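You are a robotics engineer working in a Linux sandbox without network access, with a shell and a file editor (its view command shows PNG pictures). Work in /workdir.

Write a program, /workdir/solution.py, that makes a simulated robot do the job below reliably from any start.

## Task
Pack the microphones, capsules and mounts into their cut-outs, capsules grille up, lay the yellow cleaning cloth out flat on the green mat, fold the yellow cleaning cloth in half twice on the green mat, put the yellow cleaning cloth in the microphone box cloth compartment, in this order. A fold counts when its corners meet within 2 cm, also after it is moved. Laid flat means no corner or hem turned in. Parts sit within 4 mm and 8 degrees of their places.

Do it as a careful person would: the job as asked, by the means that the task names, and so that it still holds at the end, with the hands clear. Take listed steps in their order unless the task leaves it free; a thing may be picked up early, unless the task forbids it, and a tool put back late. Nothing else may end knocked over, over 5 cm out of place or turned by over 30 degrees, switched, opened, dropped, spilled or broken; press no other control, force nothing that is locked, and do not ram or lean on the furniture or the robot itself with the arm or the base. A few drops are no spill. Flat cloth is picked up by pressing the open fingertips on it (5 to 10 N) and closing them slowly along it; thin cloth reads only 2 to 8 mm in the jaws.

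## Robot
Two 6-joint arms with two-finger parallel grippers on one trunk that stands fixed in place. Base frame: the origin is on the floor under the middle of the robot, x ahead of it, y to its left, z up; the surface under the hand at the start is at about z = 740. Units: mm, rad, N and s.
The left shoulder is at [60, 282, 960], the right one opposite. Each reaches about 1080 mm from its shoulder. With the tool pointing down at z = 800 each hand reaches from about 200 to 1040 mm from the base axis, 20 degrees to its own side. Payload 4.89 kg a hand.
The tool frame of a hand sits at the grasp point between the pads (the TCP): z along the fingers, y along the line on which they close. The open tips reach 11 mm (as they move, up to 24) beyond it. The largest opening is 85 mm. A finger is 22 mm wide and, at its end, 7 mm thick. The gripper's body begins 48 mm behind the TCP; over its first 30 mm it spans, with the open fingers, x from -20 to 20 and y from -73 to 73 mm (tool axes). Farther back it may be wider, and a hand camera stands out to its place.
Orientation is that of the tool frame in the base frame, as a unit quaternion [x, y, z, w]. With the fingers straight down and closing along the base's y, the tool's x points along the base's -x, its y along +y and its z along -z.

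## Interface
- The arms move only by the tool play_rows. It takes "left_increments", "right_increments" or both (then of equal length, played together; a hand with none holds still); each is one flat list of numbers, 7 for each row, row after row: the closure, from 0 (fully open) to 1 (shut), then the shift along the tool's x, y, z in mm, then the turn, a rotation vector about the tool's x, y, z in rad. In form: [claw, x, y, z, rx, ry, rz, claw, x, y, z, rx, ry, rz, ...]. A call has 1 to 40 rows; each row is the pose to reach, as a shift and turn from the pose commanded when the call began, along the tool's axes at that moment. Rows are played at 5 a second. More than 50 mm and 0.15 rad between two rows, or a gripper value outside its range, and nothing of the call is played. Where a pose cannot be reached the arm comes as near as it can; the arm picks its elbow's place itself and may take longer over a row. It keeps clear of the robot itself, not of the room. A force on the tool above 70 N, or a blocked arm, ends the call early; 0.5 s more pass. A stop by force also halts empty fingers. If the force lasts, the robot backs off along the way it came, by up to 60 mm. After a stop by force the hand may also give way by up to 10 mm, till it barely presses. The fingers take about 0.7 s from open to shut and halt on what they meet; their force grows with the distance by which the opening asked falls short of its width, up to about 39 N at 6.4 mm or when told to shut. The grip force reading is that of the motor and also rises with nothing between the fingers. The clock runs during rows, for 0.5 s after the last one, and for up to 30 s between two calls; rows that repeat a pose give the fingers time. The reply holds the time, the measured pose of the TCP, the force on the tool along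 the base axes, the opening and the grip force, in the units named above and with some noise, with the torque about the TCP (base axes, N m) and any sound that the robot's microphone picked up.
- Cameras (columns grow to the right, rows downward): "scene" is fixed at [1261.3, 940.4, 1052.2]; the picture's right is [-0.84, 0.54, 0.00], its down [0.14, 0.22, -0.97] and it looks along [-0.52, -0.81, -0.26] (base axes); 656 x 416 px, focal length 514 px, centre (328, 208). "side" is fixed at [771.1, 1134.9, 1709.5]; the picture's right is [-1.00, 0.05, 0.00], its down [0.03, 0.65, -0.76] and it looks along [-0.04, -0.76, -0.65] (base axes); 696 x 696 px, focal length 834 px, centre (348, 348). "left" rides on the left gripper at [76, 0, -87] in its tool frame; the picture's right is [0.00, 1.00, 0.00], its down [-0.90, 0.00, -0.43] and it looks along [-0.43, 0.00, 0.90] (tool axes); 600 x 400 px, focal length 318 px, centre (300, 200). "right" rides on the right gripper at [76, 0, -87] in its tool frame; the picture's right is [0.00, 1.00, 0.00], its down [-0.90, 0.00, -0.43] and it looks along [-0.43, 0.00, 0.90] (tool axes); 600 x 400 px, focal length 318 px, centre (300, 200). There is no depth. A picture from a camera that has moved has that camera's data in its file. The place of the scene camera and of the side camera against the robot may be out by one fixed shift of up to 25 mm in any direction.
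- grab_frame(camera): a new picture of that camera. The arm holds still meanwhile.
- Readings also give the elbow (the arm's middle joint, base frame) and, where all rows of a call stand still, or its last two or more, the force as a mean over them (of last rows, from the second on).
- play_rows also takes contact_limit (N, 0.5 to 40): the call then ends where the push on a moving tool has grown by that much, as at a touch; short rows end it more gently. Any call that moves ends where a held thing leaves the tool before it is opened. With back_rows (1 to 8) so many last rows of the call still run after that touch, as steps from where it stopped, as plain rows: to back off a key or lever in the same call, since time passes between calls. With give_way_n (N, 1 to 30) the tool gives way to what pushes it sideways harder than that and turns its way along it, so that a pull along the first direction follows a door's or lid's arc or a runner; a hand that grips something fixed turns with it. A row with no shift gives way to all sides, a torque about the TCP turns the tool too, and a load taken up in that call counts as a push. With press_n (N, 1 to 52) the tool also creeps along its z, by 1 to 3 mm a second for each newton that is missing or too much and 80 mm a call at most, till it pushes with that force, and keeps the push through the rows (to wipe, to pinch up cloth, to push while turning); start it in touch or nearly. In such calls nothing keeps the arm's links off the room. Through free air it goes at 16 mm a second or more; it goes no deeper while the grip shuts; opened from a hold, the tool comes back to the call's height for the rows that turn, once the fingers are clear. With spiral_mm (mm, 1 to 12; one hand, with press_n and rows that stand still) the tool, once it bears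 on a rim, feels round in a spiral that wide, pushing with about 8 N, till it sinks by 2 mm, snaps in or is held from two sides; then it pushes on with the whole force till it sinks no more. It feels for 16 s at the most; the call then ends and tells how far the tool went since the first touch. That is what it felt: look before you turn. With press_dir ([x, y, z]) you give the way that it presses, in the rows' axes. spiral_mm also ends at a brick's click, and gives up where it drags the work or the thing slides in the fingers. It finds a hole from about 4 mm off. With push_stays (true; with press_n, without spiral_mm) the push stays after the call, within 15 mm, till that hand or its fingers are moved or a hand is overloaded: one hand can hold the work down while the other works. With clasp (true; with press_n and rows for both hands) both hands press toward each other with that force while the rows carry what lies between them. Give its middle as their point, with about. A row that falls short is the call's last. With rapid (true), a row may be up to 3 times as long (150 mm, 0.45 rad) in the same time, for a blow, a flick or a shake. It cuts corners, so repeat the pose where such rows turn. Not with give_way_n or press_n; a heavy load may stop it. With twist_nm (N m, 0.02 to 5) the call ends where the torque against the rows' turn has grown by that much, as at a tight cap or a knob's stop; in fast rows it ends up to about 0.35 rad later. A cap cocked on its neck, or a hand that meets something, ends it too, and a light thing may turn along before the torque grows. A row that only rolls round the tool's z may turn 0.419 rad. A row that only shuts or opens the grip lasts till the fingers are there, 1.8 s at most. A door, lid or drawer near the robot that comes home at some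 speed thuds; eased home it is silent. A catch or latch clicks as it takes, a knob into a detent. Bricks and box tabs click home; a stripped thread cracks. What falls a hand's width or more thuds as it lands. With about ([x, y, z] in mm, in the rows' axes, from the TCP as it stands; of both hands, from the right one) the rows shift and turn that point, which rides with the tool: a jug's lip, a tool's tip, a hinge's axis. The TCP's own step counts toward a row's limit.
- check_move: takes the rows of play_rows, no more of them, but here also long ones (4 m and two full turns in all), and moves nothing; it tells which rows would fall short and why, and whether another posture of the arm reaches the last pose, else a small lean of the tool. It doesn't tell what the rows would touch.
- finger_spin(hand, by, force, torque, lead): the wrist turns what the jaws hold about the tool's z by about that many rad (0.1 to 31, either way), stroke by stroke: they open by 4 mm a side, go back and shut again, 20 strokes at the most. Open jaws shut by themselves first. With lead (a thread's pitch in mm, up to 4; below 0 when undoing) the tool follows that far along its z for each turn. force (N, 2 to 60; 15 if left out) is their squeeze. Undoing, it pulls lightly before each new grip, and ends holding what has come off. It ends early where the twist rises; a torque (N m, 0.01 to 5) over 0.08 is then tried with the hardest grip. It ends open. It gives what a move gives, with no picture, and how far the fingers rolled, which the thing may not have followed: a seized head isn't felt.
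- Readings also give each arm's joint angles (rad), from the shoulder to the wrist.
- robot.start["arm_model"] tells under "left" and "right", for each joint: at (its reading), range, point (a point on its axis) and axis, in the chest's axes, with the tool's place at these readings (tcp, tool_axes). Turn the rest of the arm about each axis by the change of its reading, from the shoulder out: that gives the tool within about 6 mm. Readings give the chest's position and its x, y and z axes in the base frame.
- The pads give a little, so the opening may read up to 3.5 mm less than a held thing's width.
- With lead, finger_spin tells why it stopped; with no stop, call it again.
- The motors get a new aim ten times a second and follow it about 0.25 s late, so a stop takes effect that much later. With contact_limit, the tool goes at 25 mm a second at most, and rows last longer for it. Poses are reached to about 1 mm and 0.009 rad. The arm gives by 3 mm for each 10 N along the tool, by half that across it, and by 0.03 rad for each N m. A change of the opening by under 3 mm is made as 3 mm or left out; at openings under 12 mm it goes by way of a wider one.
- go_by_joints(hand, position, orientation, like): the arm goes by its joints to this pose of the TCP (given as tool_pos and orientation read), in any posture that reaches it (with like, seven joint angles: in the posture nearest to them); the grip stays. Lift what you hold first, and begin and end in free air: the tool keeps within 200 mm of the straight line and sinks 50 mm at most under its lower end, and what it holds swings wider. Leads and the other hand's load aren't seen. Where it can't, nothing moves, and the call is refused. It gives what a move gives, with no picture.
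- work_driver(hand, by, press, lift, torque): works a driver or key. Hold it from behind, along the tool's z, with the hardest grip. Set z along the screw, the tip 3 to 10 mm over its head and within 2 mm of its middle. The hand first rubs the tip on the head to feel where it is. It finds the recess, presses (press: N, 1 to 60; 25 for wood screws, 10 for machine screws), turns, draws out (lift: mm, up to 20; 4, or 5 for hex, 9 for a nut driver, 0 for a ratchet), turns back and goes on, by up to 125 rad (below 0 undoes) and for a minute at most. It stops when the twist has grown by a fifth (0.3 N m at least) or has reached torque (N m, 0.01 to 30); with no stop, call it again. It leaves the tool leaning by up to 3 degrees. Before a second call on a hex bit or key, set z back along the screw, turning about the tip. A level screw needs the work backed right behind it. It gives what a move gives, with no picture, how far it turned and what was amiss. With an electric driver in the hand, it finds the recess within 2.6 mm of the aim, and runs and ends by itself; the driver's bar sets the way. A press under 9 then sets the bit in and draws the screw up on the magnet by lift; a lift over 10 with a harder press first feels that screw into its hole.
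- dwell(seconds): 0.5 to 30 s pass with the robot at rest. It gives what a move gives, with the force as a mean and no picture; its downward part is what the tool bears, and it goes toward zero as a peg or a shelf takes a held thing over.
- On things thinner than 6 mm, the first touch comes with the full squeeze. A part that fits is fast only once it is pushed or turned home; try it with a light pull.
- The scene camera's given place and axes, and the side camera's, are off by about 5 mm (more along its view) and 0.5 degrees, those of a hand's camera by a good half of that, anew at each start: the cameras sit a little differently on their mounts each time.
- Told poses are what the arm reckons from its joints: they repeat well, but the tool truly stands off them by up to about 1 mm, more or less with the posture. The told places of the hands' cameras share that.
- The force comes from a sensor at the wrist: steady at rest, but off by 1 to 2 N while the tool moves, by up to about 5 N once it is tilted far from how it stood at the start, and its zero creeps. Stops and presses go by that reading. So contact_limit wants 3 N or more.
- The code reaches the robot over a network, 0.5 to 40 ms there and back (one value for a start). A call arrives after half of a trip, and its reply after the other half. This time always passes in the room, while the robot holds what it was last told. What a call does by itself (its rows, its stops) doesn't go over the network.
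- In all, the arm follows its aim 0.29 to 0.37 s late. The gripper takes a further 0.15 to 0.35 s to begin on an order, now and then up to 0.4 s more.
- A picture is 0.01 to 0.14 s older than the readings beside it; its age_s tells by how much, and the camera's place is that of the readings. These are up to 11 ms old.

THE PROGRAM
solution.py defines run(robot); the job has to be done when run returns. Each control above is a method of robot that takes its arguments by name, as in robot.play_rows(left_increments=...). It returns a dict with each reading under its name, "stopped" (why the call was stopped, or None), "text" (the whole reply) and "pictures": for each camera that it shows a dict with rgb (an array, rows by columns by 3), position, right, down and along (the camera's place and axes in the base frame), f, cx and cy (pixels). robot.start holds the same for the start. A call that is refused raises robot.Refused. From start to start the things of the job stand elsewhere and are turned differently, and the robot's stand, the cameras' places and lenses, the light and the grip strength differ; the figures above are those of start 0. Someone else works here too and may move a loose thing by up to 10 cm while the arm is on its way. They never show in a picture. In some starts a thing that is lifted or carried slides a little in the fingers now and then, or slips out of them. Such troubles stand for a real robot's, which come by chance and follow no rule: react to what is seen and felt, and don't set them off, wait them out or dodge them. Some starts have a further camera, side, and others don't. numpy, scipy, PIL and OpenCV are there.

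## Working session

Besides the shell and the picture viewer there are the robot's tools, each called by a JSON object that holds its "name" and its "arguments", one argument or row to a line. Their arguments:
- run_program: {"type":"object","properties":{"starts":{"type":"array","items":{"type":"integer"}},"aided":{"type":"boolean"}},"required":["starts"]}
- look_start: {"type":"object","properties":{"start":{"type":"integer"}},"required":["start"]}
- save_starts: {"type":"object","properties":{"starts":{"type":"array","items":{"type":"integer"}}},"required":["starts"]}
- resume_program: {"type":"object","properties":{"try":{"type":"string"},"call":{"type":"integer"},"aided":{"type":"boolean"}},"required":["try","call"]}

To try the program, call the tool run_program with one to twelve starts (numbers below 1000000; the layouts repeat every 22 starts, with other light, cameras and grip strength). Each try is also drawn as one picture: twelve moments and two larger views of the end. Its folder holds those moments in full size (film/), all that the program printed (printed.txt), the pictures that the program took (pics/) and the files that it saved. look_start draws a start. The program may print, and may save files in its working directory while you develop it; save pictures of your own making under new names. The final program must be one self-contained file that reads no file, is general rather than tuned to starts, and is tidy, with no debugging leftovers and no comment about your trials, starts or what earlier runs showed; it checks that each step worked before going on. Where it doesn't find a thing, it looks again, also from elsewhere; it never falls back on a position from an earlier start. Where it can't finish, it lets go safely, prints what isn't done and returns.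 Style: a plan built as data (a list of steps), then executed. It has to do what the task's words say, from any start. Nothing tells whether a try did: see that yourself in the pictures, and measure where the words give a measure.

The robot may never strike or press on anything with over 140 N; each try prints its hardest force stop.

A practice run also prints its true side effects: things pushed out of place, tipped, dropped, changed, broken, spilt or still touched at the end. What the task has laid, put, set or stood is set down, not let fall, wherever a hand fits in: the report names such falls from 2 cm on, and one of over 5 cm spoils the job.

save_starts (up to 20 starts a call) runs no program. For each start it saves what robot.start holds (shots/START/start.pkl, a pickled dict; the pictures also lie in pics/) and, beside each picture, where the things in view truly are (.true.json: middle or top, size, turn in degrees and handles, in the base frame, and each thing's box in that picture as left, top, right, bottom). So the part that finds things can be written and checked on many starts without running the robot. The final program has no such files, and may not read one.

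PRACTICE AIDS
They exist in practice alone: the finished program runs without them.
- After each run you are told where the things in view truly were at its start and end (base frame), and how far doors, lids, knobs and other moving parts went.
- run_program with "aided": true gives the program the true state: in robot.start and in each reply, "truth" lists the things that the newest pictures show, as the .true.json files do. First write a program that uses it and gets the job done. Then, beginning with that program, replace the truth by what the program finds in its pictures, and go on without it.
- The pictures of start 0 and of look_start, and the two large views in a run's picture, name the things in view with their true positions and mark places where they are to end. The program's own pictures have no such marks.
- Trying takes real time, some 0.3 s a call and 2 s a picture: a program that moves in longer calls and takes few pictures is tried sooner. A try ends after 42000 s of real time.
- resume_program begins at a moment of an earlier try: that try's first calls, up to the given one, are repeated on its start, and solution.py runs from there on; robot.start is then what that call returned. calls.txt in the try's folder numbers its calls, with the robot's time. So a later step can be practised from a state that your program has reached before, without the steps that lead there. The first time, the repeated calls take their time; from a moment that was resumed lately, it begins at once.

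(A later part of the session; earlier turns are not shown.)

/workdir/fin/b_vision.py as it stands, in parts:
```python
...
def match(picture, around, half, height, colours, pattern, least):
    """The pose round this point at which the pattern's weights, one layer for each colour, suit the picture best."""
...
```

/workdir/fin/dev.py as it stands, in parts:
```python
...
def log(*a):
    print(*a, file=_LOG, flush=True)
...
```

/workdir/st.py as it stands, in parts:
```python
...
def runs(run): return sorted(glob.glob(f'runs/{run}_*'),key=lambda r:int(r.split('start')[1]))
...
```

{"name": "run_program", "arguments": {
  "starts": [2002,2003,2004,2007,2008,2009,2012,2014,2016,2017,2021,2022],
  "aided": true
}}

```text
start 2002: the program ran to its end; ended at 933 s after 371 calls; force stops 0; side effects: none; picture: runs/034_start2002/film.png
truly, at the start (base frame, mm): microphone box middle [550.0, 82.0, 754.0], turned -49.0 degrees; pencil microphone middle [579.0, 140.0, 758.0], turned 45.0 degrees; microphone capsule middle [644.0, 61.0, 762.0], turned 131.0 degrees; swivel mount middle [520.0, 129.0, 764.0], turned 37.0 degrees; pencil microphone middle [625.0, 171.0, 758.0], turned 37.0 degrees; microphone capsule middle [689.0, 99.0, 762.0], turned 131.0 degrees; swivel mount middle [575.0, 65.0, 764.0], turned 44.0 degrees; yellow cleaning cloth middle [1033.0, 566.0, 756.0], its own corners [[1016.0, 436.0, 741.0], [1052.0, 540.0, 742.0], [1080.0, 675.0, 742.0], [948.0, 553.0, 742.0]], 31% lying open; green mat top [845.0, 279.0, 740.0], turned -135.0 degrees; microphone box cloth compartment top [598.0, 123.0, 748.0], turned -49.0 degrees; blue jack plug middle [637.0, -329.0, 747.0], turned -135.0 degrees; blue jack plug middle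 [612.0, -354.0, 747.0], turned -135.0 degrees; red jack plug middle [661.0, -305.0, 747.0], turned -135.0 degrees; red jack plug middle [687.0, -279.0, 747.0], turned -135.0 degrees; blue jack lead middle [543.0, -260.0, 743.0]; red jack lead middle [592.0, -211.0, 743.0]
truly, at the end (base frame, mm): microphone box middle [508.0, 22.0, 754.0], turned -49.0 degrees; pencil microphone middle [380.0, -27.0, 758.0], turned 40.0 degrees; microphone capsule middle [440.0, -96.0, 762.0], turned 100.0 degrees; swivel mount middle [513.0, -94.0, 764.0], turned -49.0 degrees; pencil microphone middle [419.0, 6.0, 758.0], turned 40.0 degrees; microphone capsule middle [479.0, -64.0, 762.0], turned 130.0 degrees; swivel mount middle [467.0, -134.0, 764.0], turned -50.0 degrees; yellow cleaning cloth middle [758.0, 164.0, 751.0], its own corners [[765.0, 146.0, 741.0], [767.0, 125.0, 741.0], [660.0, 225.0, 746.0], [786.0, 105.0, 784.0]], 24% lying open; green mat top [845.0, 279.0, 740.0], turned -135.0 degrees; microphone box cloth compartment top [556.0, 63.0, 748.0], turned -49.0 degrees
fold it in half again: the hands lost a layer of the cloth
out of time

start 2003: the program ran to its end; ended at 932 s after 356 calls; force stops 0; side effects: none; picture: runs/034_start2003/film.png
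truly, at the start (base frame, mm): microphone box middle [725.0, 58.0, 754.0], turned -124.0 degrees; pencil microphone middle [788.0, 46.0, 758.0], turned -30.0 degrees; microphone capsule middle [730.0, -39.0, 762.0], turned 56.0 degrees; swivel mount middle [762.0, 100.0, 764.0], turned -38.0 degrees; pencil microphone middle [830.0, 9.0, 758.0], turned -37.0 degrees; microphone capsule middle [778.0, -71.0, 762.0], turned 56.0 degrees; swivel mount middle [715.0, 29.0, 764.0], turned -31.0 degrees; yellow cleaning cloth middle [1033.0, 603.0, 757.0], its own corners [[1017.0, 489.0, 741.0], [1040.0, 585.0, 740.0], [1072.0, 719.0, 743.0], [953.0, 560.0, 742.0]], 29% lying open; green mat top [845.0, 350.0, 740.0], turned -135.0 degrees; microphone box cloth compartment top [777.0, 23.0, 748.0], turned -124.0 degrees; red jack plug middle [661.0, -234.0, 747.0], turned -135.0 degrees; blue jack plug middle [637.0, -258.0, 747.0], turned -135.0 degrees; red jack plug middle [687.0, -209.0, 747.0], turned -135.0 degrees; blue jack plug middle [612.0, -284.0, 747.0], turned -135.0 degrees; red jack lead middle [592.0, -140.0, 743.0]; blue jack lead middle [543.0, -189.0, 743.0]
truly, at the end (base frame, mm): microphone box middle [629.0, 49.0, 754.0], turned -134.0 degrees; pencil microphone middle [569.0, 172.0, 759.0], turned -44.0 degrees; microphone capsule middle [506.0, 106.0, 762.0], turned 44.0 degrees; swivel mount middle [513.0, 34.0, 764.0], turned -136.0 degrees; pencil microphone middle [604.0, 135.0, 758.0], turned -45.0 degrees; microphone capsule middle [540.0, 70.0, 762.0], turned 44.0 degrees; swivel mount middle [470.0, 76.0, 764.0], turned -136.0 degrees; yellow cleaning cloth middle [801.0, 342.0, 742.0], its own corners [[988.0, 350.0, 741.0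], [792.0, 144.0, 749.0], [598.0, 342.0, 741.0], [805.0, 531.0, 746.0]], 94% lying open; green mat top [845.0, 350.0, 740.0], turned -135.0 degrees; microphone box cloth compartment top [674.0, 5.0, 748.0], turned -134.0 degrees; red jack lead middle [592.0, -140.0, 743.0]; red t-shirt middle [1288.0, 575.0, 784.0], its own corners (two of the hem, then the upper outer ends) [[1360.0, 515.0, 744.0], [1267.0, 570.0, 742.0], [1435.0, 609.0, 752.0], [1294.0, 485.0, 741.0]], the middle of its top edge [1232.0, 676.0, 744.0], 12% lying open; red jack plug middle [687.0, -209.0, 747.0], turned -135.0 degrees; red jack plug middle [661.0, -234.0, 747.0], turned -135.0 degrees; blue jack lead middle [543.0, -189.0, 743.0]
fold it in half again: the hands lost a layer of the cloth
out of time

start 2004: the program ran to its end; ended at 912 s after 351 calls; force stops 0; side effects: none; picture: runs/034_start2004/film.png
truly, at the start (base frame, mm): microphone box middle [745.0, 128.0, 754.0], turned -112.0 degrees; pencil microphone middle [810.0, 128.0, 758.0], turned -18.0 degrees; microphone capsule middle [769.0, 34.0, 762.0], turned 68.0 degrees; swivel mount middle [773.0, 176.0, 764.0], turned -26.0 degrees; pencil microphone middle [858.0, 101.0, 758.0], turned -25.0 degrees; microphone capsule middle [823.0, 12.0, 762.0], turned 68.0 degrees; swivel mount middle [741.0, 97.0, 764.0], turned -19.0 degrees; yellow cleaning cloth middle [1011.0, 600.0, 756.0], its own corners [[995.0, 486.0, 741.0], [1006.0, 575.0, 741.0], [1025.0, 709.0, 745.0], [958.0, 554.0, 741.0]], 27% lying open; green mat top [845.0, 350.0, 740.0], turned -135.0 degrees; microphone box cloth compartment top [803.0, 104.0, 748.0], turned -112.0 degrees; blue jack lead middle [543.0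, -189.0, 743.0]; blue jack plug middle [612.0, -284.0, 747.0], turned -135.0 degrees; red jack lead middle [592.0, -140.0, 743.0]; blue jack plug middle [637.0, -258.0, 747.0], turned -135.0 degrees; red jack plug middle [661.0, -234.0, 747.0], turned -135.0 degrees; red jack plug middle [687.0, -209.0, 747.0], turned -135.0 degrees
truly, at the end (base frame, mm): microphone box middle [603.0, 70.0, 754.0], turned -132.0 degrees; pencil microphone middle [539.0, 191.0, 758.0], turned -43.0 degrees; microphone capsule middle [477.0, 124.0, 762.0], turned 43.0 degrees; swivel mount middle [486.0, 52.0, 764.0], turned -132.0 degrees; pencil microphone middle [575.0, 156.0, 758.0], turned -43.0 degrees; microphone capsule middle [513.0, 89.0, 762.0], turned 43.0 degrees; swivel mount middle [442.0, 93.0, 764.0], turned -132.0 degrees; yellow cleaning cloth middle [810.0, 339.0, 749.0], its own corners [[888.0, 226.0, 742.0], [736.0, 157.0, 745.0], [800.0, 333.0, 746.0], [876.0, 480.0, 741.0]], 63% lying open; green mat top [845.0, 350.0, 740.0], turned -135.0 degrees; microphone box cloth compartment top [649.0, 28.0, 748.0], turned -132.0 degrees; red jack lead middle [592.0, -140.0, 743.0]; blue jack plug middle [612.0, -284.0, 747.0], turned -135.0 degrees; blue jack lead middle [543.0, -189.0, 743.0]; red jack plug middle [687.0, -209.0, 747.0], turned -135.0 degrees; blue jack plug middle [637.0, -258.0, 747.0], turned -135.0 degrees; red jack plug middle [661.0, -234.0, 747.0], turned -135.0 degrees
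fold it in half again: the hands lost a layer of the cloth
put it in its compartment: the hands lost a layer of the cloth
out of time

start 2007: the program ran to its end; ended at 937 s after 378 calls; force stops 0; side effects: none; picture: runs/034_start2007/film.png
truly, at the start (base frame, mm): microphone box middle [740.0, 8.0, 754.0], turned 158.0 degrees; pencil microphone middle [741.0, -57.0, 758.0], turned -108.0 degrees; microphone capsule middle [646.0, -17.0, 762.0], turned -22.0 degrees; swivel mount middle [788.0, -20.0, 764.0], turned -116.0 degrees; pencil microphone middle [714.0, -106.0, 758.0], turned -115.0 degrees; microphone capsule middle [624.0, -70.0, 762.0], turned -22.0 degrees; swivel mount middle [710.0, 12.0, 764.0], turned -109.0 degrees; yellow cleaning cloth middle [1037.0, 557.0, 760.0], its own corners [[1020.0, 449.0, 741.0], [1027.0, 542.0, 741.0], [1038.0, 685.0, 742.0], [1020.0, 474.0, 766.0]], 24% lying open; green mat top [845.0, 279.0, 740.0], turned -135.0 degrees; microphone box cloth compartment top [717.0, -51.0, 748.0], turned 158.0 degrees; blue jack lead middle [543.0, -260.0, 743.0]; red jack lead middle [592.0, -211.0, 743.0]; blue jack plug middle [637.0, -329.0, 747.0], turned -135.0 degrees; blue jack plug middle [612.0, -354.0, 747.0], turned -135.0 degrees; red jack plug middle [661.0, -305.0, 747.0], turned -135.0 degrees; red jack plug middle [687.0, -279.0, 747.0], turned -135.0 degrees
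truly, at the end (base frame, mm): microphone box middle [649.0, -40.0, 754.0], turned -133.0 degrees; pencil microphone middle [584.0, 80.0, 758.0], turned 137.0 degrees; microphone capsule middle [524.0, 14.0, 762.0], turned 68.0 degrees; swivel mount middle [533.0, -58.0, 764.0], turned 47.0 degrees; pencil microphone middle [622.0, 47.0, 759.0], turned -43.0 degrees; microphone capsule middle [560.0, -21.0, 762.0], turned 76.0 degrees; swivel mount middle [489.0, -16.0, 764.0], turned 47.0 degrees; yellow cleaning cloth middle [756.0, 326.0, 751.0], its own corners [[591.0, 261.0, 741.0], [857.0, 303.0, 755.0], [815.0, 494.0, 745.0], [780.0, 340.0, 753.0]], 36% lying open; green mat top [845.0, 279.0, 740.0], turned -135.0 degrees; microphone box cloth compartment top [695.0, -83.0, 748.0], turned -133.0 degrees
put it in its compartment: the hands lost a layer of the cloth
out of time

start 2008: the program ran to its end; ended at 597 s after 348 calls; force stops 0; side effects: none; picture: runs/034_start2008/film.png
truly, at the start (base frame, mm): microphone box middle [678.0, 146.0, 754.0], turned 35.0 degrees; pencil microphone middle [623.0, 181.0, 758.0], turned 129.0 degrees; microphone capsule middle [708.0, 239.0, 762.0], turned -145.0 degrees; swivel mount middle [629.0, 121.0, 764.0], turned 121.0 degrees; pencil microphone middle [597.0, 230.0, 758.0], turned 122.0 degrees; microphone capsule middle [675.0, 286.0, 762.0], turned -145.0 degrees; swivel mount middle [698.0, 170.0, 764.0], turned 128.0 degrees; yellow cleaning cloth middle [1039.0, 563.0, 760.0], its own corners [[1040.0, 452.0, 741.0], [1042.0, 546.0, 740.0], [1043.0, 694.0, 743.0], [998.0, 482.0, 766.0]], 27% lying open; green mat top [845.0, 279.0, 740.0], turned -135.0 degrees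; microphone box cloth compartment top [642.0, 198.0, 748.0], turned 35.0 degrees; red jack lead middle [592.0, -211.0, 743.0]; blue jack lead middle [543.0, -260.0, 743.0]; red jack plug middle [687.0, -279.0, 747.0], turned -135.0 degrees; red jack plug middle [661.0, -305.0, 747.0], turned -135.0 degrees; blue jack plug middle [637.0, -329.0, 747.0], turned -135.0 degrees; blue jack plug middle [612.0, -354.0, 747.0], turned -135.0 degrees
truly, at the end (base frame, mm): microphone box middle [678.0, 146.0, 754.0], turned 35.0 degrees; pencil microphone middle [717.0, 15.0, 759.0], turned 125.0 degrees; microphone capsule middle [790.0, 68.0, 762.0], turned -148.0 degrees; swivel mount middle [629.0, 121.0, 764.0], turned 121.0 degrees; pencil microphone middle [687.0, 56.0, 758.0], turned 125.0 degrees; microphone capsule middle [660.0, 297.0, 759.0], turned -136.0 degrees; swivel mount middle [698.0, 170.0, 764.0], turned 128.0 degrees; yellow cleaning cloth middle [1039.0, 563.0, 760.0], its own corners [[1040.0, 452.0, 741.0], [1042.0, 546.0, 740.0], [1043.0, 694.0, 743.0], [998.0, 482.0, 766.0]], 27% lying open; green mat top [845.0, 279.0, 740.0], turned -135.0 degrees; microphone box cloth compartment top [642.0, 198.0, 748.0], turned 35.0 degrees; blue jack lead middle [543.0, -260.0, 743.0]; blue jack plug middle [612.0, -354.0, 747.0], turned -135.0 degrees; blue jack plug middle [637.0, -329.0, 747.0], turned -135.0 degrees; red jack lead middle [592.0, -211.0, 743.0]; red jack plug middle [661.0, -305.0, 747.0], turned -135.0 degrees; red jack plug middle [687.0, -279.0, 747.0], turned -135.0 degrees
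pack capsule 2: the capsule did not go into its cut-out
pack capsule 2: the capsule did not go into its cut-out
pack capsule 2: the capsule did not go into its cut-out
pack capsule 2: the capsule did not go into its cut-out
pack capsule 2: the capsule did not go into its cut-out
pack capsule 2: the capsule did not go into its cut-out
pack capsule 2: the capsule did not go into its cut-out
pack capsule 2: the capsule did not go into its cut-out
pack capsule 2: the capsule did not go into its cut-out
pack capsule 2: the capsule did not go into its cut-out
pack capsule 2: the capsule did not go into its cut-out
pack capsule 2: the capsule did not go into its cut-out
pack capsule 2: the capsule did not go into its cut-out
pack capsule 2: the capsule did not go into its cut-out
Not done: pack capsule 2; pack mount 1; pack mount 2; check the packed parts; find the mat; slide the box off the mat; lay the cloth out flat; fold the cloth in half; fold it in half again; put it in its compartment

start 2009: the program ran to its end; ended at 916 s after 488 calls; force stops 0; side effects: none; picture: runs/034_start2009/film.png
truly, at the start (base frame, mm): microphone box middle [682.0, 124.0, 754.0], turned 166.0 degrees; pencil microphone middle [692.0, 59.0, 758.0], turned -100.0 degrees; microphone capsule middle [593.0, 86.0, 762.0], turned -14.0 degrees; swivel mount middle [734.0, 103.0, 764.0], turned -108.0 degrees; pencil microphone middle [672.0, 8.0, 758.0], turned -107.0 degrees; microphone capsule middle [579.0, 30.0, 762.0], turned -14.0 degrees; swivel mount middle [651.0, 123.0, 764.0], turned -101.0 degrees; yellow cleaning cloth middle [990.0, 506.0, 758.0], its own corners [[968.0, 396.0, 741.0], [997.0, 490.0, 741.0], [990.0, 632.0, 741.0], [924.0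, 453.0, 743.0]], 28% lying open; green mat top [845.0, 279.0, 740.0], turned -135.0 degrees; microphone box cloth compartment top [667.0, 62.0, 748.0], turned 166.0 degrees; red jack lead middle [592.0, -211.0, 743.0]; red jack plug middle [687.0, -279.0, 747.0], turned -135.0 degrees; blue jack lead middle [543.0, -260.0, 743.0]; red jack plug middle [661.0, -305.0, 747.0], turned -135.0 degrees; blue jack plug middle [637.0, -329.0, 747.0], turned -135.0 degrees; blue jack plug middle [612.0, -354.0, 747.0], turned -135.0 degrees
truly, at the end (base frame, mm): microphone box middle [509.0, 17.0, 754.0], turned 132.0 degrees; pencil microphone middle [631.0, 70.0, 764.0], turned 40.0 degrees; microphone capsule middle [573.0, 138.0, 762.0], turned -19.0 degrees; swivel mount middle [502.0, 133.0, 764.0], turned -48.0 degrees; pencil microphone middle [595.0, 36.0, 759.0], turned 42.0 degrees; microphone capsule middle [536.0, 104.0, 762.0], turned -20.0 degrees; swivel mount middle [547.0, 173.0, 764.0], turned -48.0 degrees; yellow cleaning cloth middle [783.0, 261.0, 741.0], its own corners [[779.0, 468.0, 742.0], [578.0, 254.0, 741.0], [796.0, 56.0, 741.0], [990.0, 273.0, 741.0]], 98% lying open; green mat top [845.0, 279.0, 740.0], turned -135.0 degrees; microphone box cloth compartment top [462.0, -25.0, 748.0], turned 132.0 degrees; red jack lead middle [592.0, -211.0, 743.0]; red jack plug middle [687.0, -279.0, 747.0], turned -135.0 degrees; red t-shirt middle [1288.0, 505.0, 784.0], its own corners (two of the hem, then the upper outer ends) [[1360.0, 444.0, 744.0], [1267.0, 499.0, 742.0], [1435.0, 539.0, 752.0], [1294.0, 414.0, 741.0]], the middle of its top edge [1232.0, 605.0, 744.0], 12% lying open; red jack plug middle [661.0, -305.0, 747.0], turned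 -135.0 degrees; blue jack lead middle [543.0, -260.0, 743.0]; blue jack plug middle [637.0, -329.0, 747.0], turned -135.0 degrees
pack microphone 1: the microphone did not go into its cut-out
pack microphone 1: the microphone did not go into its cut-out
pack microphone 1: the microphone did not go into its cut-out
out of time

start 2012: the program ran to its end; ended at 904 s after 352 calls; force stops 0; side effects: none; picture: runs/034_start2012/film.png
truly, at the start (base frame, mm): microphone box middle [796.0, 66.0, 754.0], turned 7.0 degrees; pencil microphone middle [763.0, 122.0, 758.0], turned 101.0 degrees; microphone capsule middle [866.0, 133.0, 762.0], turned -173.0 degrees; swivel mount middle [740.0, 67.0, 764.0], turned 93.0 degrees; pencil microphone middle [763.0, 177.0, 758.0], turned 94.0 degrees; microphone capsule middle [858.0, 190.0, 762.0], turned -173.0 degrees; swivel mount middle [824.0, 77.0, 764.0], turned 100.0 degrees; yellow cleaning cloth middle [1066.0, 599.0, 758.0], its own corners [[1055.0, 483.0, 741.0], [1073.0, 584.0, 741.0], [1068.0, 744.0, 741.0], [998.0, 539.0, 741.0]], 28% lying open; green mat top [880.0, 314.0, 740.0], turned -135.0 degrees; microphone box cloth compartment top [788.0, 128.0, 748.0], turned 7.0 degrees; blue jack lead middle [578.0, -225.0, 743.0]; blue jack plug middle [647.0, -319.0, 747.0], turned -135.0 degrees; blue jack plug middle [672.0, -294.0, 747.0], turned -135.0 degrees; red jack lead middle [628.0, -175.0, 743.0]; red jack plug middle [696.0, -270.0, 747.0], turned -135.0 degrees; red jack plug middle [722.0, -244.0, 747.0], turned -135.0 degrees
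truly, at the end (base frame, mm): microphone box middle [661.0, 15.0, 754.0], turned 47.0 degrees; pencil microphone middle [726.0, -105.0, 758.0], turned 137.0 degrees; microphone capsule middle [786.0, -38.0, 762.0], turned -132.0 degrees; swivel mount middle [775.0, 32.0, 764.0], turned 47.0 degrees; pencil microphone middle [688.0, -71.0, 758.0], turned 138.0 degrees; microphone capsule middle [750.0, -4.0, 762.0], turned -133.0 degrees; swivel mount middle [819.0, -8.0, 764.0], turned -133.0 degrees; yellow cleaning cloth middle [814.0, 283.0, 742.0], its own corners [[605.0, 277.0, 741.0], [811.0, 476.0, 741.0], [1018.0, 297.0, 747.0], [818.0, 105.0, 741.0]], 95% lying open; green mat top [880.0, 314.0, 740.0], turned -135.0 degrees; microphone box cloth compartment top [615.0, 58.0, 748.0], turned 47.0 degrees; red jack lead middle [628.0, -175.0, 743.0]; red jack plug middle [722.0, -244.0, 747.0], turned -135.0 degrees; red t-shirt middle [1323.0, 540.0, 784.0], its own corners (two of the hem, then the upper outer ends) [[1395.0, 479.0, 744.0], [1302.0, 534.0, 742.0], [1471.0, 574.0, 752.0], [1329.0, 449.0, 741.0]], the middle of its top edge [1267.0, 641.0, 744.0], 12% lying open; red jack plug middle [696.0, -270.0, 747.0], turned -135.0 degrees; blue jack lead middle [578.0, -225.0, 743.0]; blue jack plug middle [672.0, -294.0, 747.0], turned -135.0 degrees
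fold it in half again: the hands lost a layer of the cloth
out of time

start 2014: the program ran to its end; ended at 900 s after 358 calls; force stops 0; side effects: none; picture: runs/034_start2014/film.png
truly, at the start (base frame, mm): microphone box middle [675.0, 139.0, 754.0], turned -80.0 degrees; pencil microphone middle [730.0, 174.0, 758.0], turned 14.0 degrees; microphone capsule middle [746.0, 72.0, 762.0], turned 100.0 degrees; swivel mount middle [674.0, 195.0, 764.0], turned 6.0 degrees; pencil microphone middle [786.0, 177.0, 758.0], turned 7.0 degrees; microphone capsule middle [803.0, 82.0, 762.0], turned 100.0 degrees; swivel mount middle [688.0, 111.0, 764.0], turned 13.0 degrees; yellow cleaning cloth middle [999.0, 614.0, 759.0], its own corners [[982.0, 501.0, 741.0], [989.0, 597.0, 741.0], [1018.0, 730.0, 741.0], [958.0, 565.0, 755.0]], 23% lying open; green mat top [845.0, 350.0, 740.0], turned -135.0 degrees; microphone box cloth compartment top [737.0, 150.0, 748.0], turned -80.0 degrees; red jack plug middle [687.0, -209.0, 747.0], turned -135.0 degrees; red jack plug middle [661.0, -234.0, 747.0], turned -135.0 degrees; blue jack plug middle [637.0, -258.0, 747.0], turned -135.0 degrees; blue jack plug middle [612.0, -284.0, 747.0], turned -135.0 degrees; red jack lead middle [592.0, -140.0, 743.0]; blue jack lead middle [543.0, -189.0, 743.0]
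truly, at the end (base frame, mm): microphone box middle [579.0, 85.0, 754.0], turned -130.0 degrees; pencil microphone middle [510.0, 202.0, 758.0], turned -40.0 degrees; microphone capsule middle [451.0, 132.0, 762.0], turned 45.0 degrees; swivel mount middle [464.0, 62.0, 764.0], turned -129.0 degrees; pencil microphone middle [548.0, 169.0, 759.0], turned 140.0 degrees; microphone capsule middle [489.0, 99.0, 762.0], turned 47.0 degrees; swivel mount middle [419.0, 100.0, 764.0], turned -129.0 degrees; yellow cleaning cloth middle [796.0, 349.0, 741.0], its own corners [[787.0, 553.0, 743.0], [994.0, 356.0, 741.0], [819.0, 146.0, 741.0], [603.0, 333.0, 750.0]], 97% lying open; green mat top [845.0, 350.0, 740.0], turned -135.0 degrees; microphone box cloth compartment top [628.0, 45.0, 748.0], turned -130.0 degrees; red jack lead middle [592.0, -140.0, 743.0]; red t-shirt middle [1288.0, 575.0, 784.0], its own corners (two of the hem, then the upper outer ends) [[1360.0, 515.0, 744.0], [1267.0, 570.0, 742.0], [1435.0, 609.0, 752.0], [1294.0, 485.0, 741.0]], the middle of its top edge [1232.0, 676.0, 744.0], 12% lying open; red jack plug middle [687.0, -209.0, 747.0], turned -135.0 degrees; red jack plug middle [661.0, -234.0, 747.0], turned -135.0 degrees; blue jack lead middle [543.0, -189.0, 743.0]; blue jack plug middle [637.0, -258.0, 747.0], turned -135.0 degrees
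out of time

start 2016: the program ran to its end; ended at 935 s after 393 calls; force stops 0; side effects: none; picture: runs/034_start2016/film.png
truly, at the start (base frame, mm): microphone box middle [689.0, 93.0, 754.0], turned 164.0 degrees; pencil microphone middle [697.0, 29.0, 758.0], turned -102.0 degrees; microphone capsule middle [599.0, 58.0, 762.0], turned -16.0 degrees; swivel mount middle [740.0, 71.0, 764.0], turned -110.0 degrees; pencil microphone middle [676.0, -22.0, 758.0], turned -109.0 degrees; microphone capsule middle [583.0, 2.0, 762.0], turned -16.0 degrees; swivel mount middle [658.0, 94.0, 764.0], turned -103.0 degrees; yellow cleaning cloth middle [1041.0, 549.0, 761.0], its own corners [[1015.0, 438.0, 741.0], [1036.0, 535.0, 741.0], [1056.0, 679.0, 742.0], [1008.0, 466.0, 779.0]], 20% lying open; green mat top [845.0, 279.0, 740.0], turned -135.0 degrees; microphone box cloth compartment top [672.0, 33.0, 748.0], turned 164.0 degrees; blue jack plug middle [637.0, -329.0, 747.0], turned -135.0 degrees; blue jack plug middle [612.0, -354.0, 747.0], turned -135.0 degrees; red jack plug middle [661.0, -305.0, 747.0], turned -135.0 degrees; red jack plug middle [687.0, -279.0, 747.0], turned -135.0 degrees; blue jack lead middle [543.0, -260.0, 743.0]; red jack lead middle [592.0, -211.0, 743.0]
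truly, at the end (base frame, mm): microphone box middle [602.0, 4.0, 754.0], turned -135.0 degrees; pencil microphone middle [544.0, 127.0, 758.0], turned -46.0 degrees; microphone capsule middle [478.0, 63.0, 762.0], turned 72.0 degrees; swivel mount middle [486.0, -8.0, 764.0], turned 45.0 degrees; pencil microphone middle [578.0, 92.0, 758.0], turned -45.0 degrees; microphone capsule middle [514.0, 28.0, 762.0], turned 76.0 degrees; swivel mount middle [443.0, 35.0, 764.0], turned 45.0 degrees; yellow cleaning cloth middle [779.0, 257.0, 742.0], its own corners [[578.0, 231.0, 741.0], [799.0, 75.0, 741.0], [984.0, 283.0, 742.0], [754.0, 462.0, 742.0]], 97% lying open; green mat top [845.0, 279.0, 740.0], turned -135.0 degrees; microphone box cloth compartment top [646.0, -40.0, 748.0], turned -135.0 degrees; red jack lead middle [592.0, -211.0, 743.0]; red jack plug middle [687.0, -279.0, 747.0], turned -135.0 degrees; red t-shirt middle [1288.0, 505.0, 784.0], its own corners (two of the hem, then the upper outer ends) [[1360.0, 444.0, 744.0], [1267.0, 499.0, 742.0], [1435.0, 539.0, 752.0], [1294.0, 414.0, 741.0]], the middle of its top edge [1232.0, 605.0, 744.0], 12% lying open; red jack plug middle [661.0, -305.0, 747.0], turned -135.0 degrees; blue jack lead middle [543.0, -260.0, 743.0]; blue jack plug middle [637.0, -329.0, 747.0], turned -135.0 degrees
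put it in its compartment: the hands lost a layer of the cloth
out of time

start 2017: the program ran to its end; ended at 921 s after 370 calls; force stops 0; side effects: none; picture: runs/034_start2017/film.png
truly, at the start (base frame, mm): microphone box middle [493.0, -83.0, 754.0], turned 63.0 degrees; pencil microphone middle [428.0, -77.0, 758.0], turned 157.0 degrees; microphone capsule middle [478.0, 13.0, 762.0], turned -117.0 degrees; swivel mount middle [461.0, -128.0, 764.0], turned 149.0 degrees; pencil microphone middle [383.0, -46.0, 758.0], turned 150.0 degrees; microphone capsule middle [426.0, 40.0, 762.0], turned -117.0 degrees; swivel mount middle [500.0, -52.0, 764.0], turned 156.0 degrees; yellow cleaning cloth middle [384.0, 493.0, 759.0], its own corners [[451.0, 400.0, 741.0], [400.0, 480.0, 740.0], [359.0, 604.0, 744.0], [359.0, 414.0, 743.0]], 26% lying open; green mat top [400.0, 195.0, 740.0], turned -90.0 degrees; microphone box cloth compartment top [437.0, -54.0, 748.0], turned 63.0 degrees; red jack plug middle [683.0, -312.0, 747.0], turned -90.0 degrees; red jack plug middle [683.0, -348.0, 747.0], turned -90.0 degrees; blue jack plug middle [683.0, -382.0, 747.0], turned -90.0 degrees; blue jack plug middle [683.0, -418.0, 747.0], turned -90.0 degrees; red jack lead middle [568.0, -330.0, 743.0]; blue jack lead middle [568.0, -400.0, 743.0]
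truly, at the end (base frame, mm): microphone box middle [509.0, -165.0, 754.0], turned 93.0 degrees; pencil microphone middle [640.0, -203.0, 759.0], turned 3.0 degrees; microphone capsule middle [635.0, -112.0, 762.0], turned -87.0 degrees; swivel mount middle [577.0, -72.0, 764.0], turned -87.0 degrees; pencil microphone middle [590.0, -206.0, 759.0], turned 3.0 degrees; microphone capsule middle [584.0, -115.0, 762.0], turned -85.0 degrees; swivel mount middle [637.0, -68.0, 764.0], turned -87.0 degrees; yellow cleaning cloth middle [446.0, 143.0, 743.0], its own corners [[599.0, 17.0, 743.0], [570.0, 279.0, 741.0], [293.0, 280.0, 744.0], [363.0, 36.0, 744.0]], 91% lying open; green mat top [400.0, 195.0, 740.0], turned -90.0 degrees; microphone box cloth compartment top [446.0, -168.0, 748.0], turned 93.0 degrees; red jack plug middle [683.0, -312.0, 747.0], turned -90.0 degrees; red jack lead middle [568.0, -330.0, 743.0]; red jack plug middle [683.0, -348.0, 747.0], turned -90.0 degrees; red t-shirt middle [553.0, 668.0, 784.0], its own corners (two of the hem, then the upper outer ends) [[647.0, 676.0, 744.0], [542.0, 649.0, 742.0], [633.0, 796.0, 752.0], [622.0, 608.0, 741.0]], the middle of its top edge [443.0, 699.0, 744.0], 12% lying open; blue jack plug middle [683.0, -382.0, 747.0], turned -90.0 degrees; blue jack lead middle [568.0, -400.0, 743.0]
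out of time

start 2021: the program ran to its end; ended at 902 s after 356 calls; force stops 0; side effects: none; picture: runs/034_start2021/film.png
truly, at the start (base frame, mm): microphone box middle [715.0, 102.0, 754.0], turned 112.0 degrees; pencil microphone middle [669.0, 57.0, 758.0], turned -154.0 degrees; microphone capsule middle [633.0, 153.0, 762.0], turned -68.0 degrees; swivel mount middle [728.0, 48.0, 764.0], turned -162.0 degrees; pencil microphone middle [615.0, 43.0, 758.0], turned -161.0 degrees; microphone capsule middle [579.0, 132.0, 762.0], turned -68.0 degrees; swivel mount middle [697.0, 127.0, 764.0], turned -155.0 degrees; yellow cleaning cloth middle [1006.0, 617.0, 759.0], its own corners [[992.0, 506.0, 741.0], [1009.0, 606.0, 740.0], [1013.0, 722.0, 742.0], [986.0, 538.0, 763.0]], 25% lying open; green mat top [845.0, 350.0, 740.0], turned -135.0 degrees; microphone box cloth compartment top [657.0, 79.0, 748.0], turned 112.0 degrees; blue jack lead middle [543.0, -189.0, 743.0]; red jack lead middle [592.0, -140.0, 743.0]; blue jack plug middle [637.0, -258.0, 747.0], turned -135.0 degrees; red jack plug middle [661.0, -234.0, 747.0], turned -135.0 degrees; blue jack plug middle [612.0, -284.0, 747.0], turned -135.0 degrees; red jack plug middle [687.0, -209.0, 747.0], turned -135.0 degrees
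truly, at the end (base frame, mm): microphone box middle [659.0, 24.0, 754.0], turned 47.0 degrees; pencil microphone middle [722.0, -97.0, 759.0], turned -43.0 degrees; microphone capsule middle [785.0, -31.0, 762.0], turned -127.0 degrees; swivel mount middle [775.0, 40.0, 764.0], turned -134.0 degrees; pencil microphone middle [686.0, -64.0, 759.0], turned 137.0 degrees; microphone capsule middle [748.0, 4.0, 762.0], turned -135.0 degrees; swivel mount middle [819.0, -1.0, 764.0], turned -133.0 degrees; yellow cleaning cloth middle [799.0, 321.0, 742.0], its own corners [[802.0, 527.0, 741.0], [601.0, 313.0, 746.0], [758.0, 172.0, 757.0], [988.0, 334.0, 752.0]], 88% lying open; green mat top [845.0, 350.0, 740.0], turned -135.0 degrees; microphone box cloth compartment top [614.0, 67.0, 748.0], turned 47.0 degrees; red jack lead middle [592.0, -140.0, 743.0]; red t-shirt middle [1288.0, 575.0, 784.0], its own corners (two of the hem, then the upper outer ends) [[1360.0, 515.0, 744.0], [1267.0, 570.0, 742.0], [1435.0, 609.0, 752.0], [1294.0, 485.0, 741.0]], the middle of its top edge [1232.0, 676.0, 744.0], 12% lying open; red jack plug middle [687.0, -209.0, 747.0], turned -135.0 degrees; red jack plug middle [661.0, -234.0, 747.0], turned -135.0 degrees; blue jack lead middle [543.0, -189.0, 743.0]; blue jack plug middle [637.0, -258.0, 747.0], turned -135.0 degrees
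out of time

start 2022: the program ran to its end; ended at 554 s after 264 calls; force stops 0; side effects: none; picture: runs/034_start2022/film.png
truly, at the start (base frame, mm): microphone box middle [693.0, -89.0, 754.0], turned 36.0 degrees; pencil microphone middle [637.0, -56.0, 758.0], turned 130.0 degrees; microphone capsule middle [721.0, 4.0, 762.0], turned -144.0 degrees; swivel mount middle [644.0, -116.0, 764.0], turned 122.0 degrees; pencil microphone middle [610.0, -7.0, 758.0], turned 123.0 degrees; microphone capsule middle [687.0, 50.0, 762.0], turned -144.0 degrees; swivel mount middle [712.0, -65.0, 764.0], turned 129.0 degrees; yellow cleaning cloth middle [1010.0, 423.0, 759.0], its own corners [[996.0, 308.0, 741.0], [1008.0, 403.0, 741.0], [1040.0, 543.0, 742.0], [948.0, 371.0, 741.0]], 25% lying open; green mat top [845.0, 208.0, 740.0], turned -135.0 degrees; microphone box cloth compartment top [655.0, -39.0, 748.0], turned 36.0 degrees; red jack plug middle [661.0, -376.0, 747.0], turned -135.0 degrees; red jack plug middle [686.0, -350.0, 747.0], turned -135.0 degrees; blue jack plug middle [637.0, -400.0, 747.0], turned -135.0 degrees; blue jack plug middle [612.0, -425.0, 747.0], turned -135.0 degrees; red jack lead middle [592.0, -281.0, 743.0]; blue jack lead middle [543.0, -331.0, 743.0]
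truly, at the end (base frame, mm): microphone box middle [691.0, -91.0, 754.0], turned 38.0 degrees; pencil microphone middle [733.0, -220.0, 758.0], turned 127.0 degrees; microphone capsule middle [806.0, -165.0, 762.0], turned -144.0 degrees; swivel mount middle [808.0, -94.0, 764.0], turned 37.0 degrees; pencil microphone middle [703.0, -181.0, 758.0], turned 127.0 degrees; microphone capsule middle [776.0, -125.0, 762.0], turned -143.0 degrees; swivel mount middle [844.0, -142.0, 764.0], turned 38.0 degrees; yellow cleaning cloth middle [662.0, -26.0, 751.0], its own corners [[678.0, 72.0, 751.0], [682.0, 68.0, 753.0], [651.0, 70.0, 756.0], [677.0, 69.0, 749.0]], 28% lying open; green mat top [845.0, 208.0, 740.0], turned -135.0 degrees; microphone box cloth compartment top [653.0, -41.0, 748.0], turned 38.0 degrees; blue jack lead middle [543.0, -331.0, 743.0]; blue jack plug middle [612.0, -425.0, 747.0], turned -135.0 degrees; red jack lead middle [592.0, -281.0, 743.0]; blue jack plug middle [637.0, -400.0, 747.0], turned -135.0 degrees; red jack plug middle [661.0, -376.0, 747.0], turned -135.0 degrees; red jack plug middle [686.0, -350.0, 747.0], turned -135.0 degrees
All steps are done.
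```

```bash
cd /workdir; cat > u4.py <<'E'
"""Event table for final-form runs."""
import sys,glob,re,numpy as np
run=sys.argv[1]; ds=[f'runs/{run}_start{s}' for s in sys.argv[2:]] or sorted(glob.glob(f'runs/{run}_*'))
for d in ds:
    out=[]; t=0
    for l in open(d+'/log.txt'):
        l=l.strip(); m=re.match(r'#\d+ t=([\d.]+)',l)
        if m: t=float(m[1])
        if l.startswith('STAGE'):
            s=eval(l[6:])
            if s['name']=='look': out.append(f"[{s['pic']}:{s.get('area',0):.2f}{'/'+'.'.join(str(int(max(g,0))) for g in s['gaps']) if s.get('area',0)>.85 else ''}]")
            else: out.append(f"<{s['name']} p{s['pic']} sp{s['spread']:.0f} top{s['top']:.0f}>")
        elif l.startswith('STEP lay'): out.append(f'\n  LAY@{t:.0f}')
        elif l.startswith('SPREAD'): w=l.split(); out.append(f"S{w[1]}:{w[2]}")
        elif l.startswith(('DRAW','FETCH')): out.append(l.split()[0])
        elif l.startswith(('LOST','MEET','STRIP','FACES','LAID','MEASURED','STOWED','Trace')): out.append(re.sub(r'\s+',' ',l)[:75])
        elif l.startswith('FAILED'): out.append('FAIL '+l[7:22])
        elif l.startswith('PINCH') and (l.split()[1]!='0' or l.split()[2]!='1'): out.append('P'+re.sub(r"[ '{}]|eft|ight",'',l[6:]))
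    print(d[14:],int(d[14:])%22,' '.join(out),f'END {t:.0f}')
E
python3 u4.py 034
```

```text
2002 0 
  LAY@211 [42:0.34] DRAW [43:0.39] S1:-11 P11l:(0.0,17.2,0) P21l:(0.0,9.3,0) [44:0.40] S1:-13 P11l:(2.0,20.0,0) [45:0.59] S-1:-41 [46:0.97/0.0.6.3] S1:1 [47:1.01/3.7.1.4] <fold1 p48 sp298 top9> MEASURED [ 0.2 -1.6 2.2 -3.4] [1.5, 1.4, 1.2, 0.8] STRIP failed [(44.5, 0.0), (2.3, 35.3)] FAIL fold it in half 
  LAY@485 [49:0.45] S1:96 P11l:(3.6,25.9,9) [50:0.54] S-1:-1 P11l:(0.0,23.4,0) P21l:(1.6,20.4,0) LOST stopped in row 24 (right hand): the held thing left the tool; the comm [52:0.98/5.8.9.5] S1:88 [53:1.01/6.2.1.6] S1:-3 [54:1.01/7.3.0.5] S1:92 P11l:(2.0,35.6,9) [55:1.01/5.1.12.3] S1:88 [56:1.02/5.14.0.7] S1:-6 [57:0.84] S-1:4 [58:0.46] S-1:-68 [59:1.02/1.8.3.10] S1:86 END 933
2003 1 
  LAY@219 [43:0.23] DRAW [44:0.75] S-1:-64 P11r:(0.0,31.7,3) P21r:(2.7,24.6,3) [45:0.80] S1:1 [46:0.83] S-1:1 [47:0.79] S1:-13 [48:0.83] S-1:4 [49:0.83] S1:87 [50:0.87/2.1.14.7] S-1:-97 [51:0.84] S1:87 [52:0.87/5.4.2.7] S1:-2 [53:0.91/5.16.0.9] S1:89 [54:1.01/7.4.5.5] <fold1 p55 sp291 top18> MEASURED [ 0.1 1. -0.5 -3.4] [2.3, 2.0, 1.7, 6.5] STRIP failed [(44.1, 0.0), (2.3, 33.8)] FAIL fold it in half 
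  LAY@728 [56:0.28] S-1:-114 [58:0.26] S1:-49 [59:0.45] S-1:-70 [60:0.72] S1:17 [61:0.96/9.1.11.6] S1:89 END 932
2004 2 
  LAY@293 [44:0.30] DRAW [45:0.44] S1:9 [46:0.76] S-1:-3 [47:1.03/4.1.2.1] S1:88 P11l:(2.0,24.7,9) [48:1.01/4.0.3.6] S1:-3 [49:1.01/5.4.0.5] S1:89 [50:1.02/4.5.2.5] <fold1 p51 sp296 top15> MEASURED [-5.6 -2.5 -0.2 -2.5] [2.2, 1.3, 3.0, 8.6] STRIP failed [(43.9, 0.1), (2.0, 13.8)] FAIL fold it in half 
  LAY@612 [52:0.47] S-1:-94 [53:0.55] S1:2 [54:1.02/4.1.3.5] <fold1 p55 sp294 top10> MEASURED [-4.5 -2. 1.7 -0.3] [1.3, -0.4, 6.4, 2.9] FACES 3.3 27.8 right 2.6 LAID [2.6, 2.6] <fold2 p56 sp19 top16> MEASURED [-0. -0.8 8.7 -3.6] [0.1, 0.6, 4.3, 3.8] <fold2 p58 sp19 top16> MEASURED [-0.1 0.1 8.5 -4.3] [0.0, 0.5, 4.6, 3.8] P04l:(2.0,31.2,20),r:(3.3,24.0,12) P14l:(2.0,28.4,20) P24l:(2.0,31.8,20) FAIL put it in its c 
  LAY@837 [59:0.27] DRAW [60:0.38] DRAW END 912
2007 5 
  LAY@235 [44:0.26] DRAW [45:0.56] S-1:-55 [46:0.81] S1:-7 [47:0.96/10.5.7.6] S-1:-82 [48:0.91/1.8.7.1] S1:81 P11l:(2.0,37.0,0) [49:1.01/5.1.19.8] S-1:-84 [50:0.97/9.6.8.13] S1:1 [51:0.92/4.21.0.11] S1:80 [52:0.90/13.8.2.3] S1:-8 [53:0.89/13.7.3.7] S-1:-75 [54:0.95/6.23.3.5] S1:79 [55:0.95/8.3.23.5] S1:4 [56:0.76] S-1:0 [57:0.97/5.20.10.2] S1:86 [58:1.01/7.6.2.5] <fold1 p59 sp293 top14> MEASURED [-1. -9.4 0.6 -1.9] [-0.4, 0.2, 7.1, 3.6] FACES 2.7 28.5 right 2.7 LAID [2.7, 2.7] <fold2 p60 sp21 top16> MEASURED [-1.3 -1.7 4.4 -3.1] [1.2, 1.4, 4.4, 0.3] <fold2 p62 sp21 top16> MEASURED [-1.7 -1.6 5.2 -3. ] [0.8, 1.2, 4.2, 0.9] P04l:(1.6,38.0,20),r:(2.7,33.6,12) P14l:(2.0,31.7,20) P24l:(2.0,24.8,20) FAIL put it in its c 
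  LAY@861 [63:0.28] DRAW [64:0.42] S-1:12 END 937
2008 6 FAIL pack capsule 2  FAIL pack capsule 2  FAIL pack capsule 2  FAIL pack capsule 2  FAIL pack capsule 2  FAIL pack capsule 2  FAIL pack capsule 2  FAIL pack capsule 2  FAIL pack capsule 2  FAIL pack capsule 2  FAIL pack capsule 2  FAIL pack capsule 2  FAIL pack capsule 2  FAIL pack capsule 2  END 597
2009 7 FAIL pack microphone FAIL pack microphone FAIL pack microphone 
  LAY@661 [101:0.30] DRAW [102:0.61] S-1:-61 [103:0.94/6.19.12.3] S1:81 [104:0.95/6.6.23.10] S1:86 [105:1.01/4.4.0.7] S1:-5 [106:1.01/4.4.0.5] S1:87 [107:1.02/6.6.7.3] S1:-5 END 916
2012 10 
  LAY@246 [47:0.31] DRAW [49:0.89/5.0.0.15] S1:38 [50:1.01/3.5.5.7] S1:-7 [51:1.01/2.3.2.7] S1:87 [52:1.02/8.6.2.2] S1:-6 [53:0.99/11.23.10.2] S1:-2 [54:0.88/6.10.8.9] S-1:-92 [55:0.94/6.12.11.18] S1:88 [56:1.02/7.3.0.7] <fold1 p57 sp293 top8> MEASURED [-1.1 -1.4 -0.8 0.2] [3.2, 0.1, 2.6, 3.3] STRIP failed [(44.4, 0.1), (1.9, 26.0)] FAIL fold it in half 
  LAY@618 [58:0.27] DRAW [59:0.39] S-1:14 [60:0.42] S-1:75 [61:0.68] S1:55 [62:0.98/5.0.0.16] S1:-3 [63:1.01/8.16.1.13] S1:85 [64:0.64] S-1:-6 [65:0.98/17.10.13.2] S1:88 END 904
2014 12 
  LAY@318 [46:0.24] DRAW [47:0.41] S-1:-47 [48:0.70] S1:70 [49:0.91/0.9.6.5] S-1:-73 LOST stopped in row 14 (left hand): the held thing left the tool; the comma [50:0.34] S-1:-92 [51:0.33] S1:-27 [52:0.42] S-1:-49 [53:0.67] S-1:0 [54:0.75] S-1:-8 [55:0.79] S1:90 [56:0.86/4.9.15.7] S1:-9 [57:0.85/6.0.28.5] S1:14 [58:0.86/7.11.12.4] S1:2 [59:0.96/6.9.9.5] S1:71 [60:1.03/5.1.0.10] S1:-2 [61:1.02/7.1.3.11] S1:92 END 900
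2016 14 
  LAY@319 [45:0.20] DRAW [46:0.40] S1:-18 [47:1.01/3.0.2.7] <fold1 p48 sp300 top10> MEASURED [-1.7 -1.7 -0.1 -2.3] [3.4, -1.6, 5.6, 1.0] FACES 2.4 43.3 right 2.4 LAID [2.4, 2.4] <fold2 p49 sp19 top15> MEASURED [-0.7 4.6 7.4 -4. ] [0.5, 3.3, 4.5, 2.9] <fold2 p51 sp19 top15> MEASURED [-0.9 5.1 7.5 -4.3] [0.5, 2.9, 4.8, 2.3] P04l:(1.9,15.5,20),r:(2.9,29.1,12) P14l:(1.6,43.1,20) P24l:(1.9,30.5,20) FAIL put it in its c 
  LAY@524 [52:0.28] S1:-89 MEET -11 31 LOST the arms would meet [1.9, 1.9] [53:0.22] DRAW [54:0.46] S-1:-36 [55:0.52] S-1:-4 [56:0.54] S1:-63 [57:0.62] S-1:60 [58:0.95/4.9.5.0] S1:87 [59:1.02/1.3.2.10] S1:-2 [60:0.99/4.9.7.12] S1:87 [61:1.01/11.2.0.5] S1:-5 [62:1.00/12.4.2.8] S1:91 END 935
2017 15 
  LAY@218 [42:0.26] S-1:1 [43:0.22] S-1:19 [44:0.63] S1:-93 [45:0.89/4.1.0.47] S1:-13 [46:0.92/1.13.12.45] S1:98 [47:0.94/43.4.12.10] S1:-1 [48:0.95/41.1.9.11] S1:98 [49:0.95/9.38.0.14] S1:2 [50:0.79] S1:-98 [51:0.98/49.5.20.6] S1:-2 P11l:(1.9,40.0,0) [52:0.95/46.4.19.6] S1:102 P11l:(1.9,28.5,0) [53:0.80] S1:-96 [54:0.97/42.3.21.7] S1:-6 [55:0.89/38.6.2.10] S1:101 [56:0.83] S1:-105 [57:0.89/42.0.11.8] S1:4 [58:0.94/41.5.10.9] S1:99 [59:0.91/10.42.3.7] S1:80 [60:0.83] S1:99 [61:0.95/12.11.11.36] S1:92 [62:0.94/42.7.12.6] S1:0 END 921
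2021 19 
  LAY@246 [42:0.27] DRAW [43:0.33] S-1:-20 [44:0.72] S-1:-7 [45:0.94/1.1.7.14] S1:89 [46:1.02/9.2.1.6] S1:-9 [47:0.99/9.5.2.9] S1:90 LOST stopped in row 20 (left hand): the held thing left the tool; the comma [48:0.37] S1:98 [49:0.57] S-1:-61 [50:0.73] S-1:8 [51:0.93/24.15.6.8] S1:95 [52:0.76] S1:78 [53:0.76] S-1:-1 [54:0.88/23.17.14.8] S1:86 [55:0.83] S-1:-3 [56:0.95/30.18.6.2] S1:91 [57:0.92/3.0.3.7] S1:-7 [58:0.92/3.0.1.5] S1:88 [59:0.88/5.0.0.8] S1:0 END 902
2022 20 
  LAY@244 [47:0.27] DRAW [48:0.48] S-1:6 [49:0.63] S1:-57 [50:1.00/9.7.5.6] S1:-2 [51:1.01/7.3.3.6] S1:83 [52:1.01/6.3.0.4] <fold1 p53 sp296 top10> MEASURED [-3.7 -3.4 1.1 1.1] [0.6, 0.7, 3.9, 4.0] FACES 3.2 29.7 right 2.7 LAID [3.2, 2.7] <fold2 p54 sp15 top14> MEASURED [ 1.1 0.4 3. -1.9] [2.3, -0.1, 5.6, 1.7] <fold2 p56 sp15 top14> MEASURED [ 0.7 -0.1 3. -2.2] [1.6, 0.1, 4.9, 1.7] P04l:(3.2,22.1,12),r:(2.7,29.9,12) STOWED [151.8 164.5] -9.1 <stowed p57 sp32 top25> END 554
```

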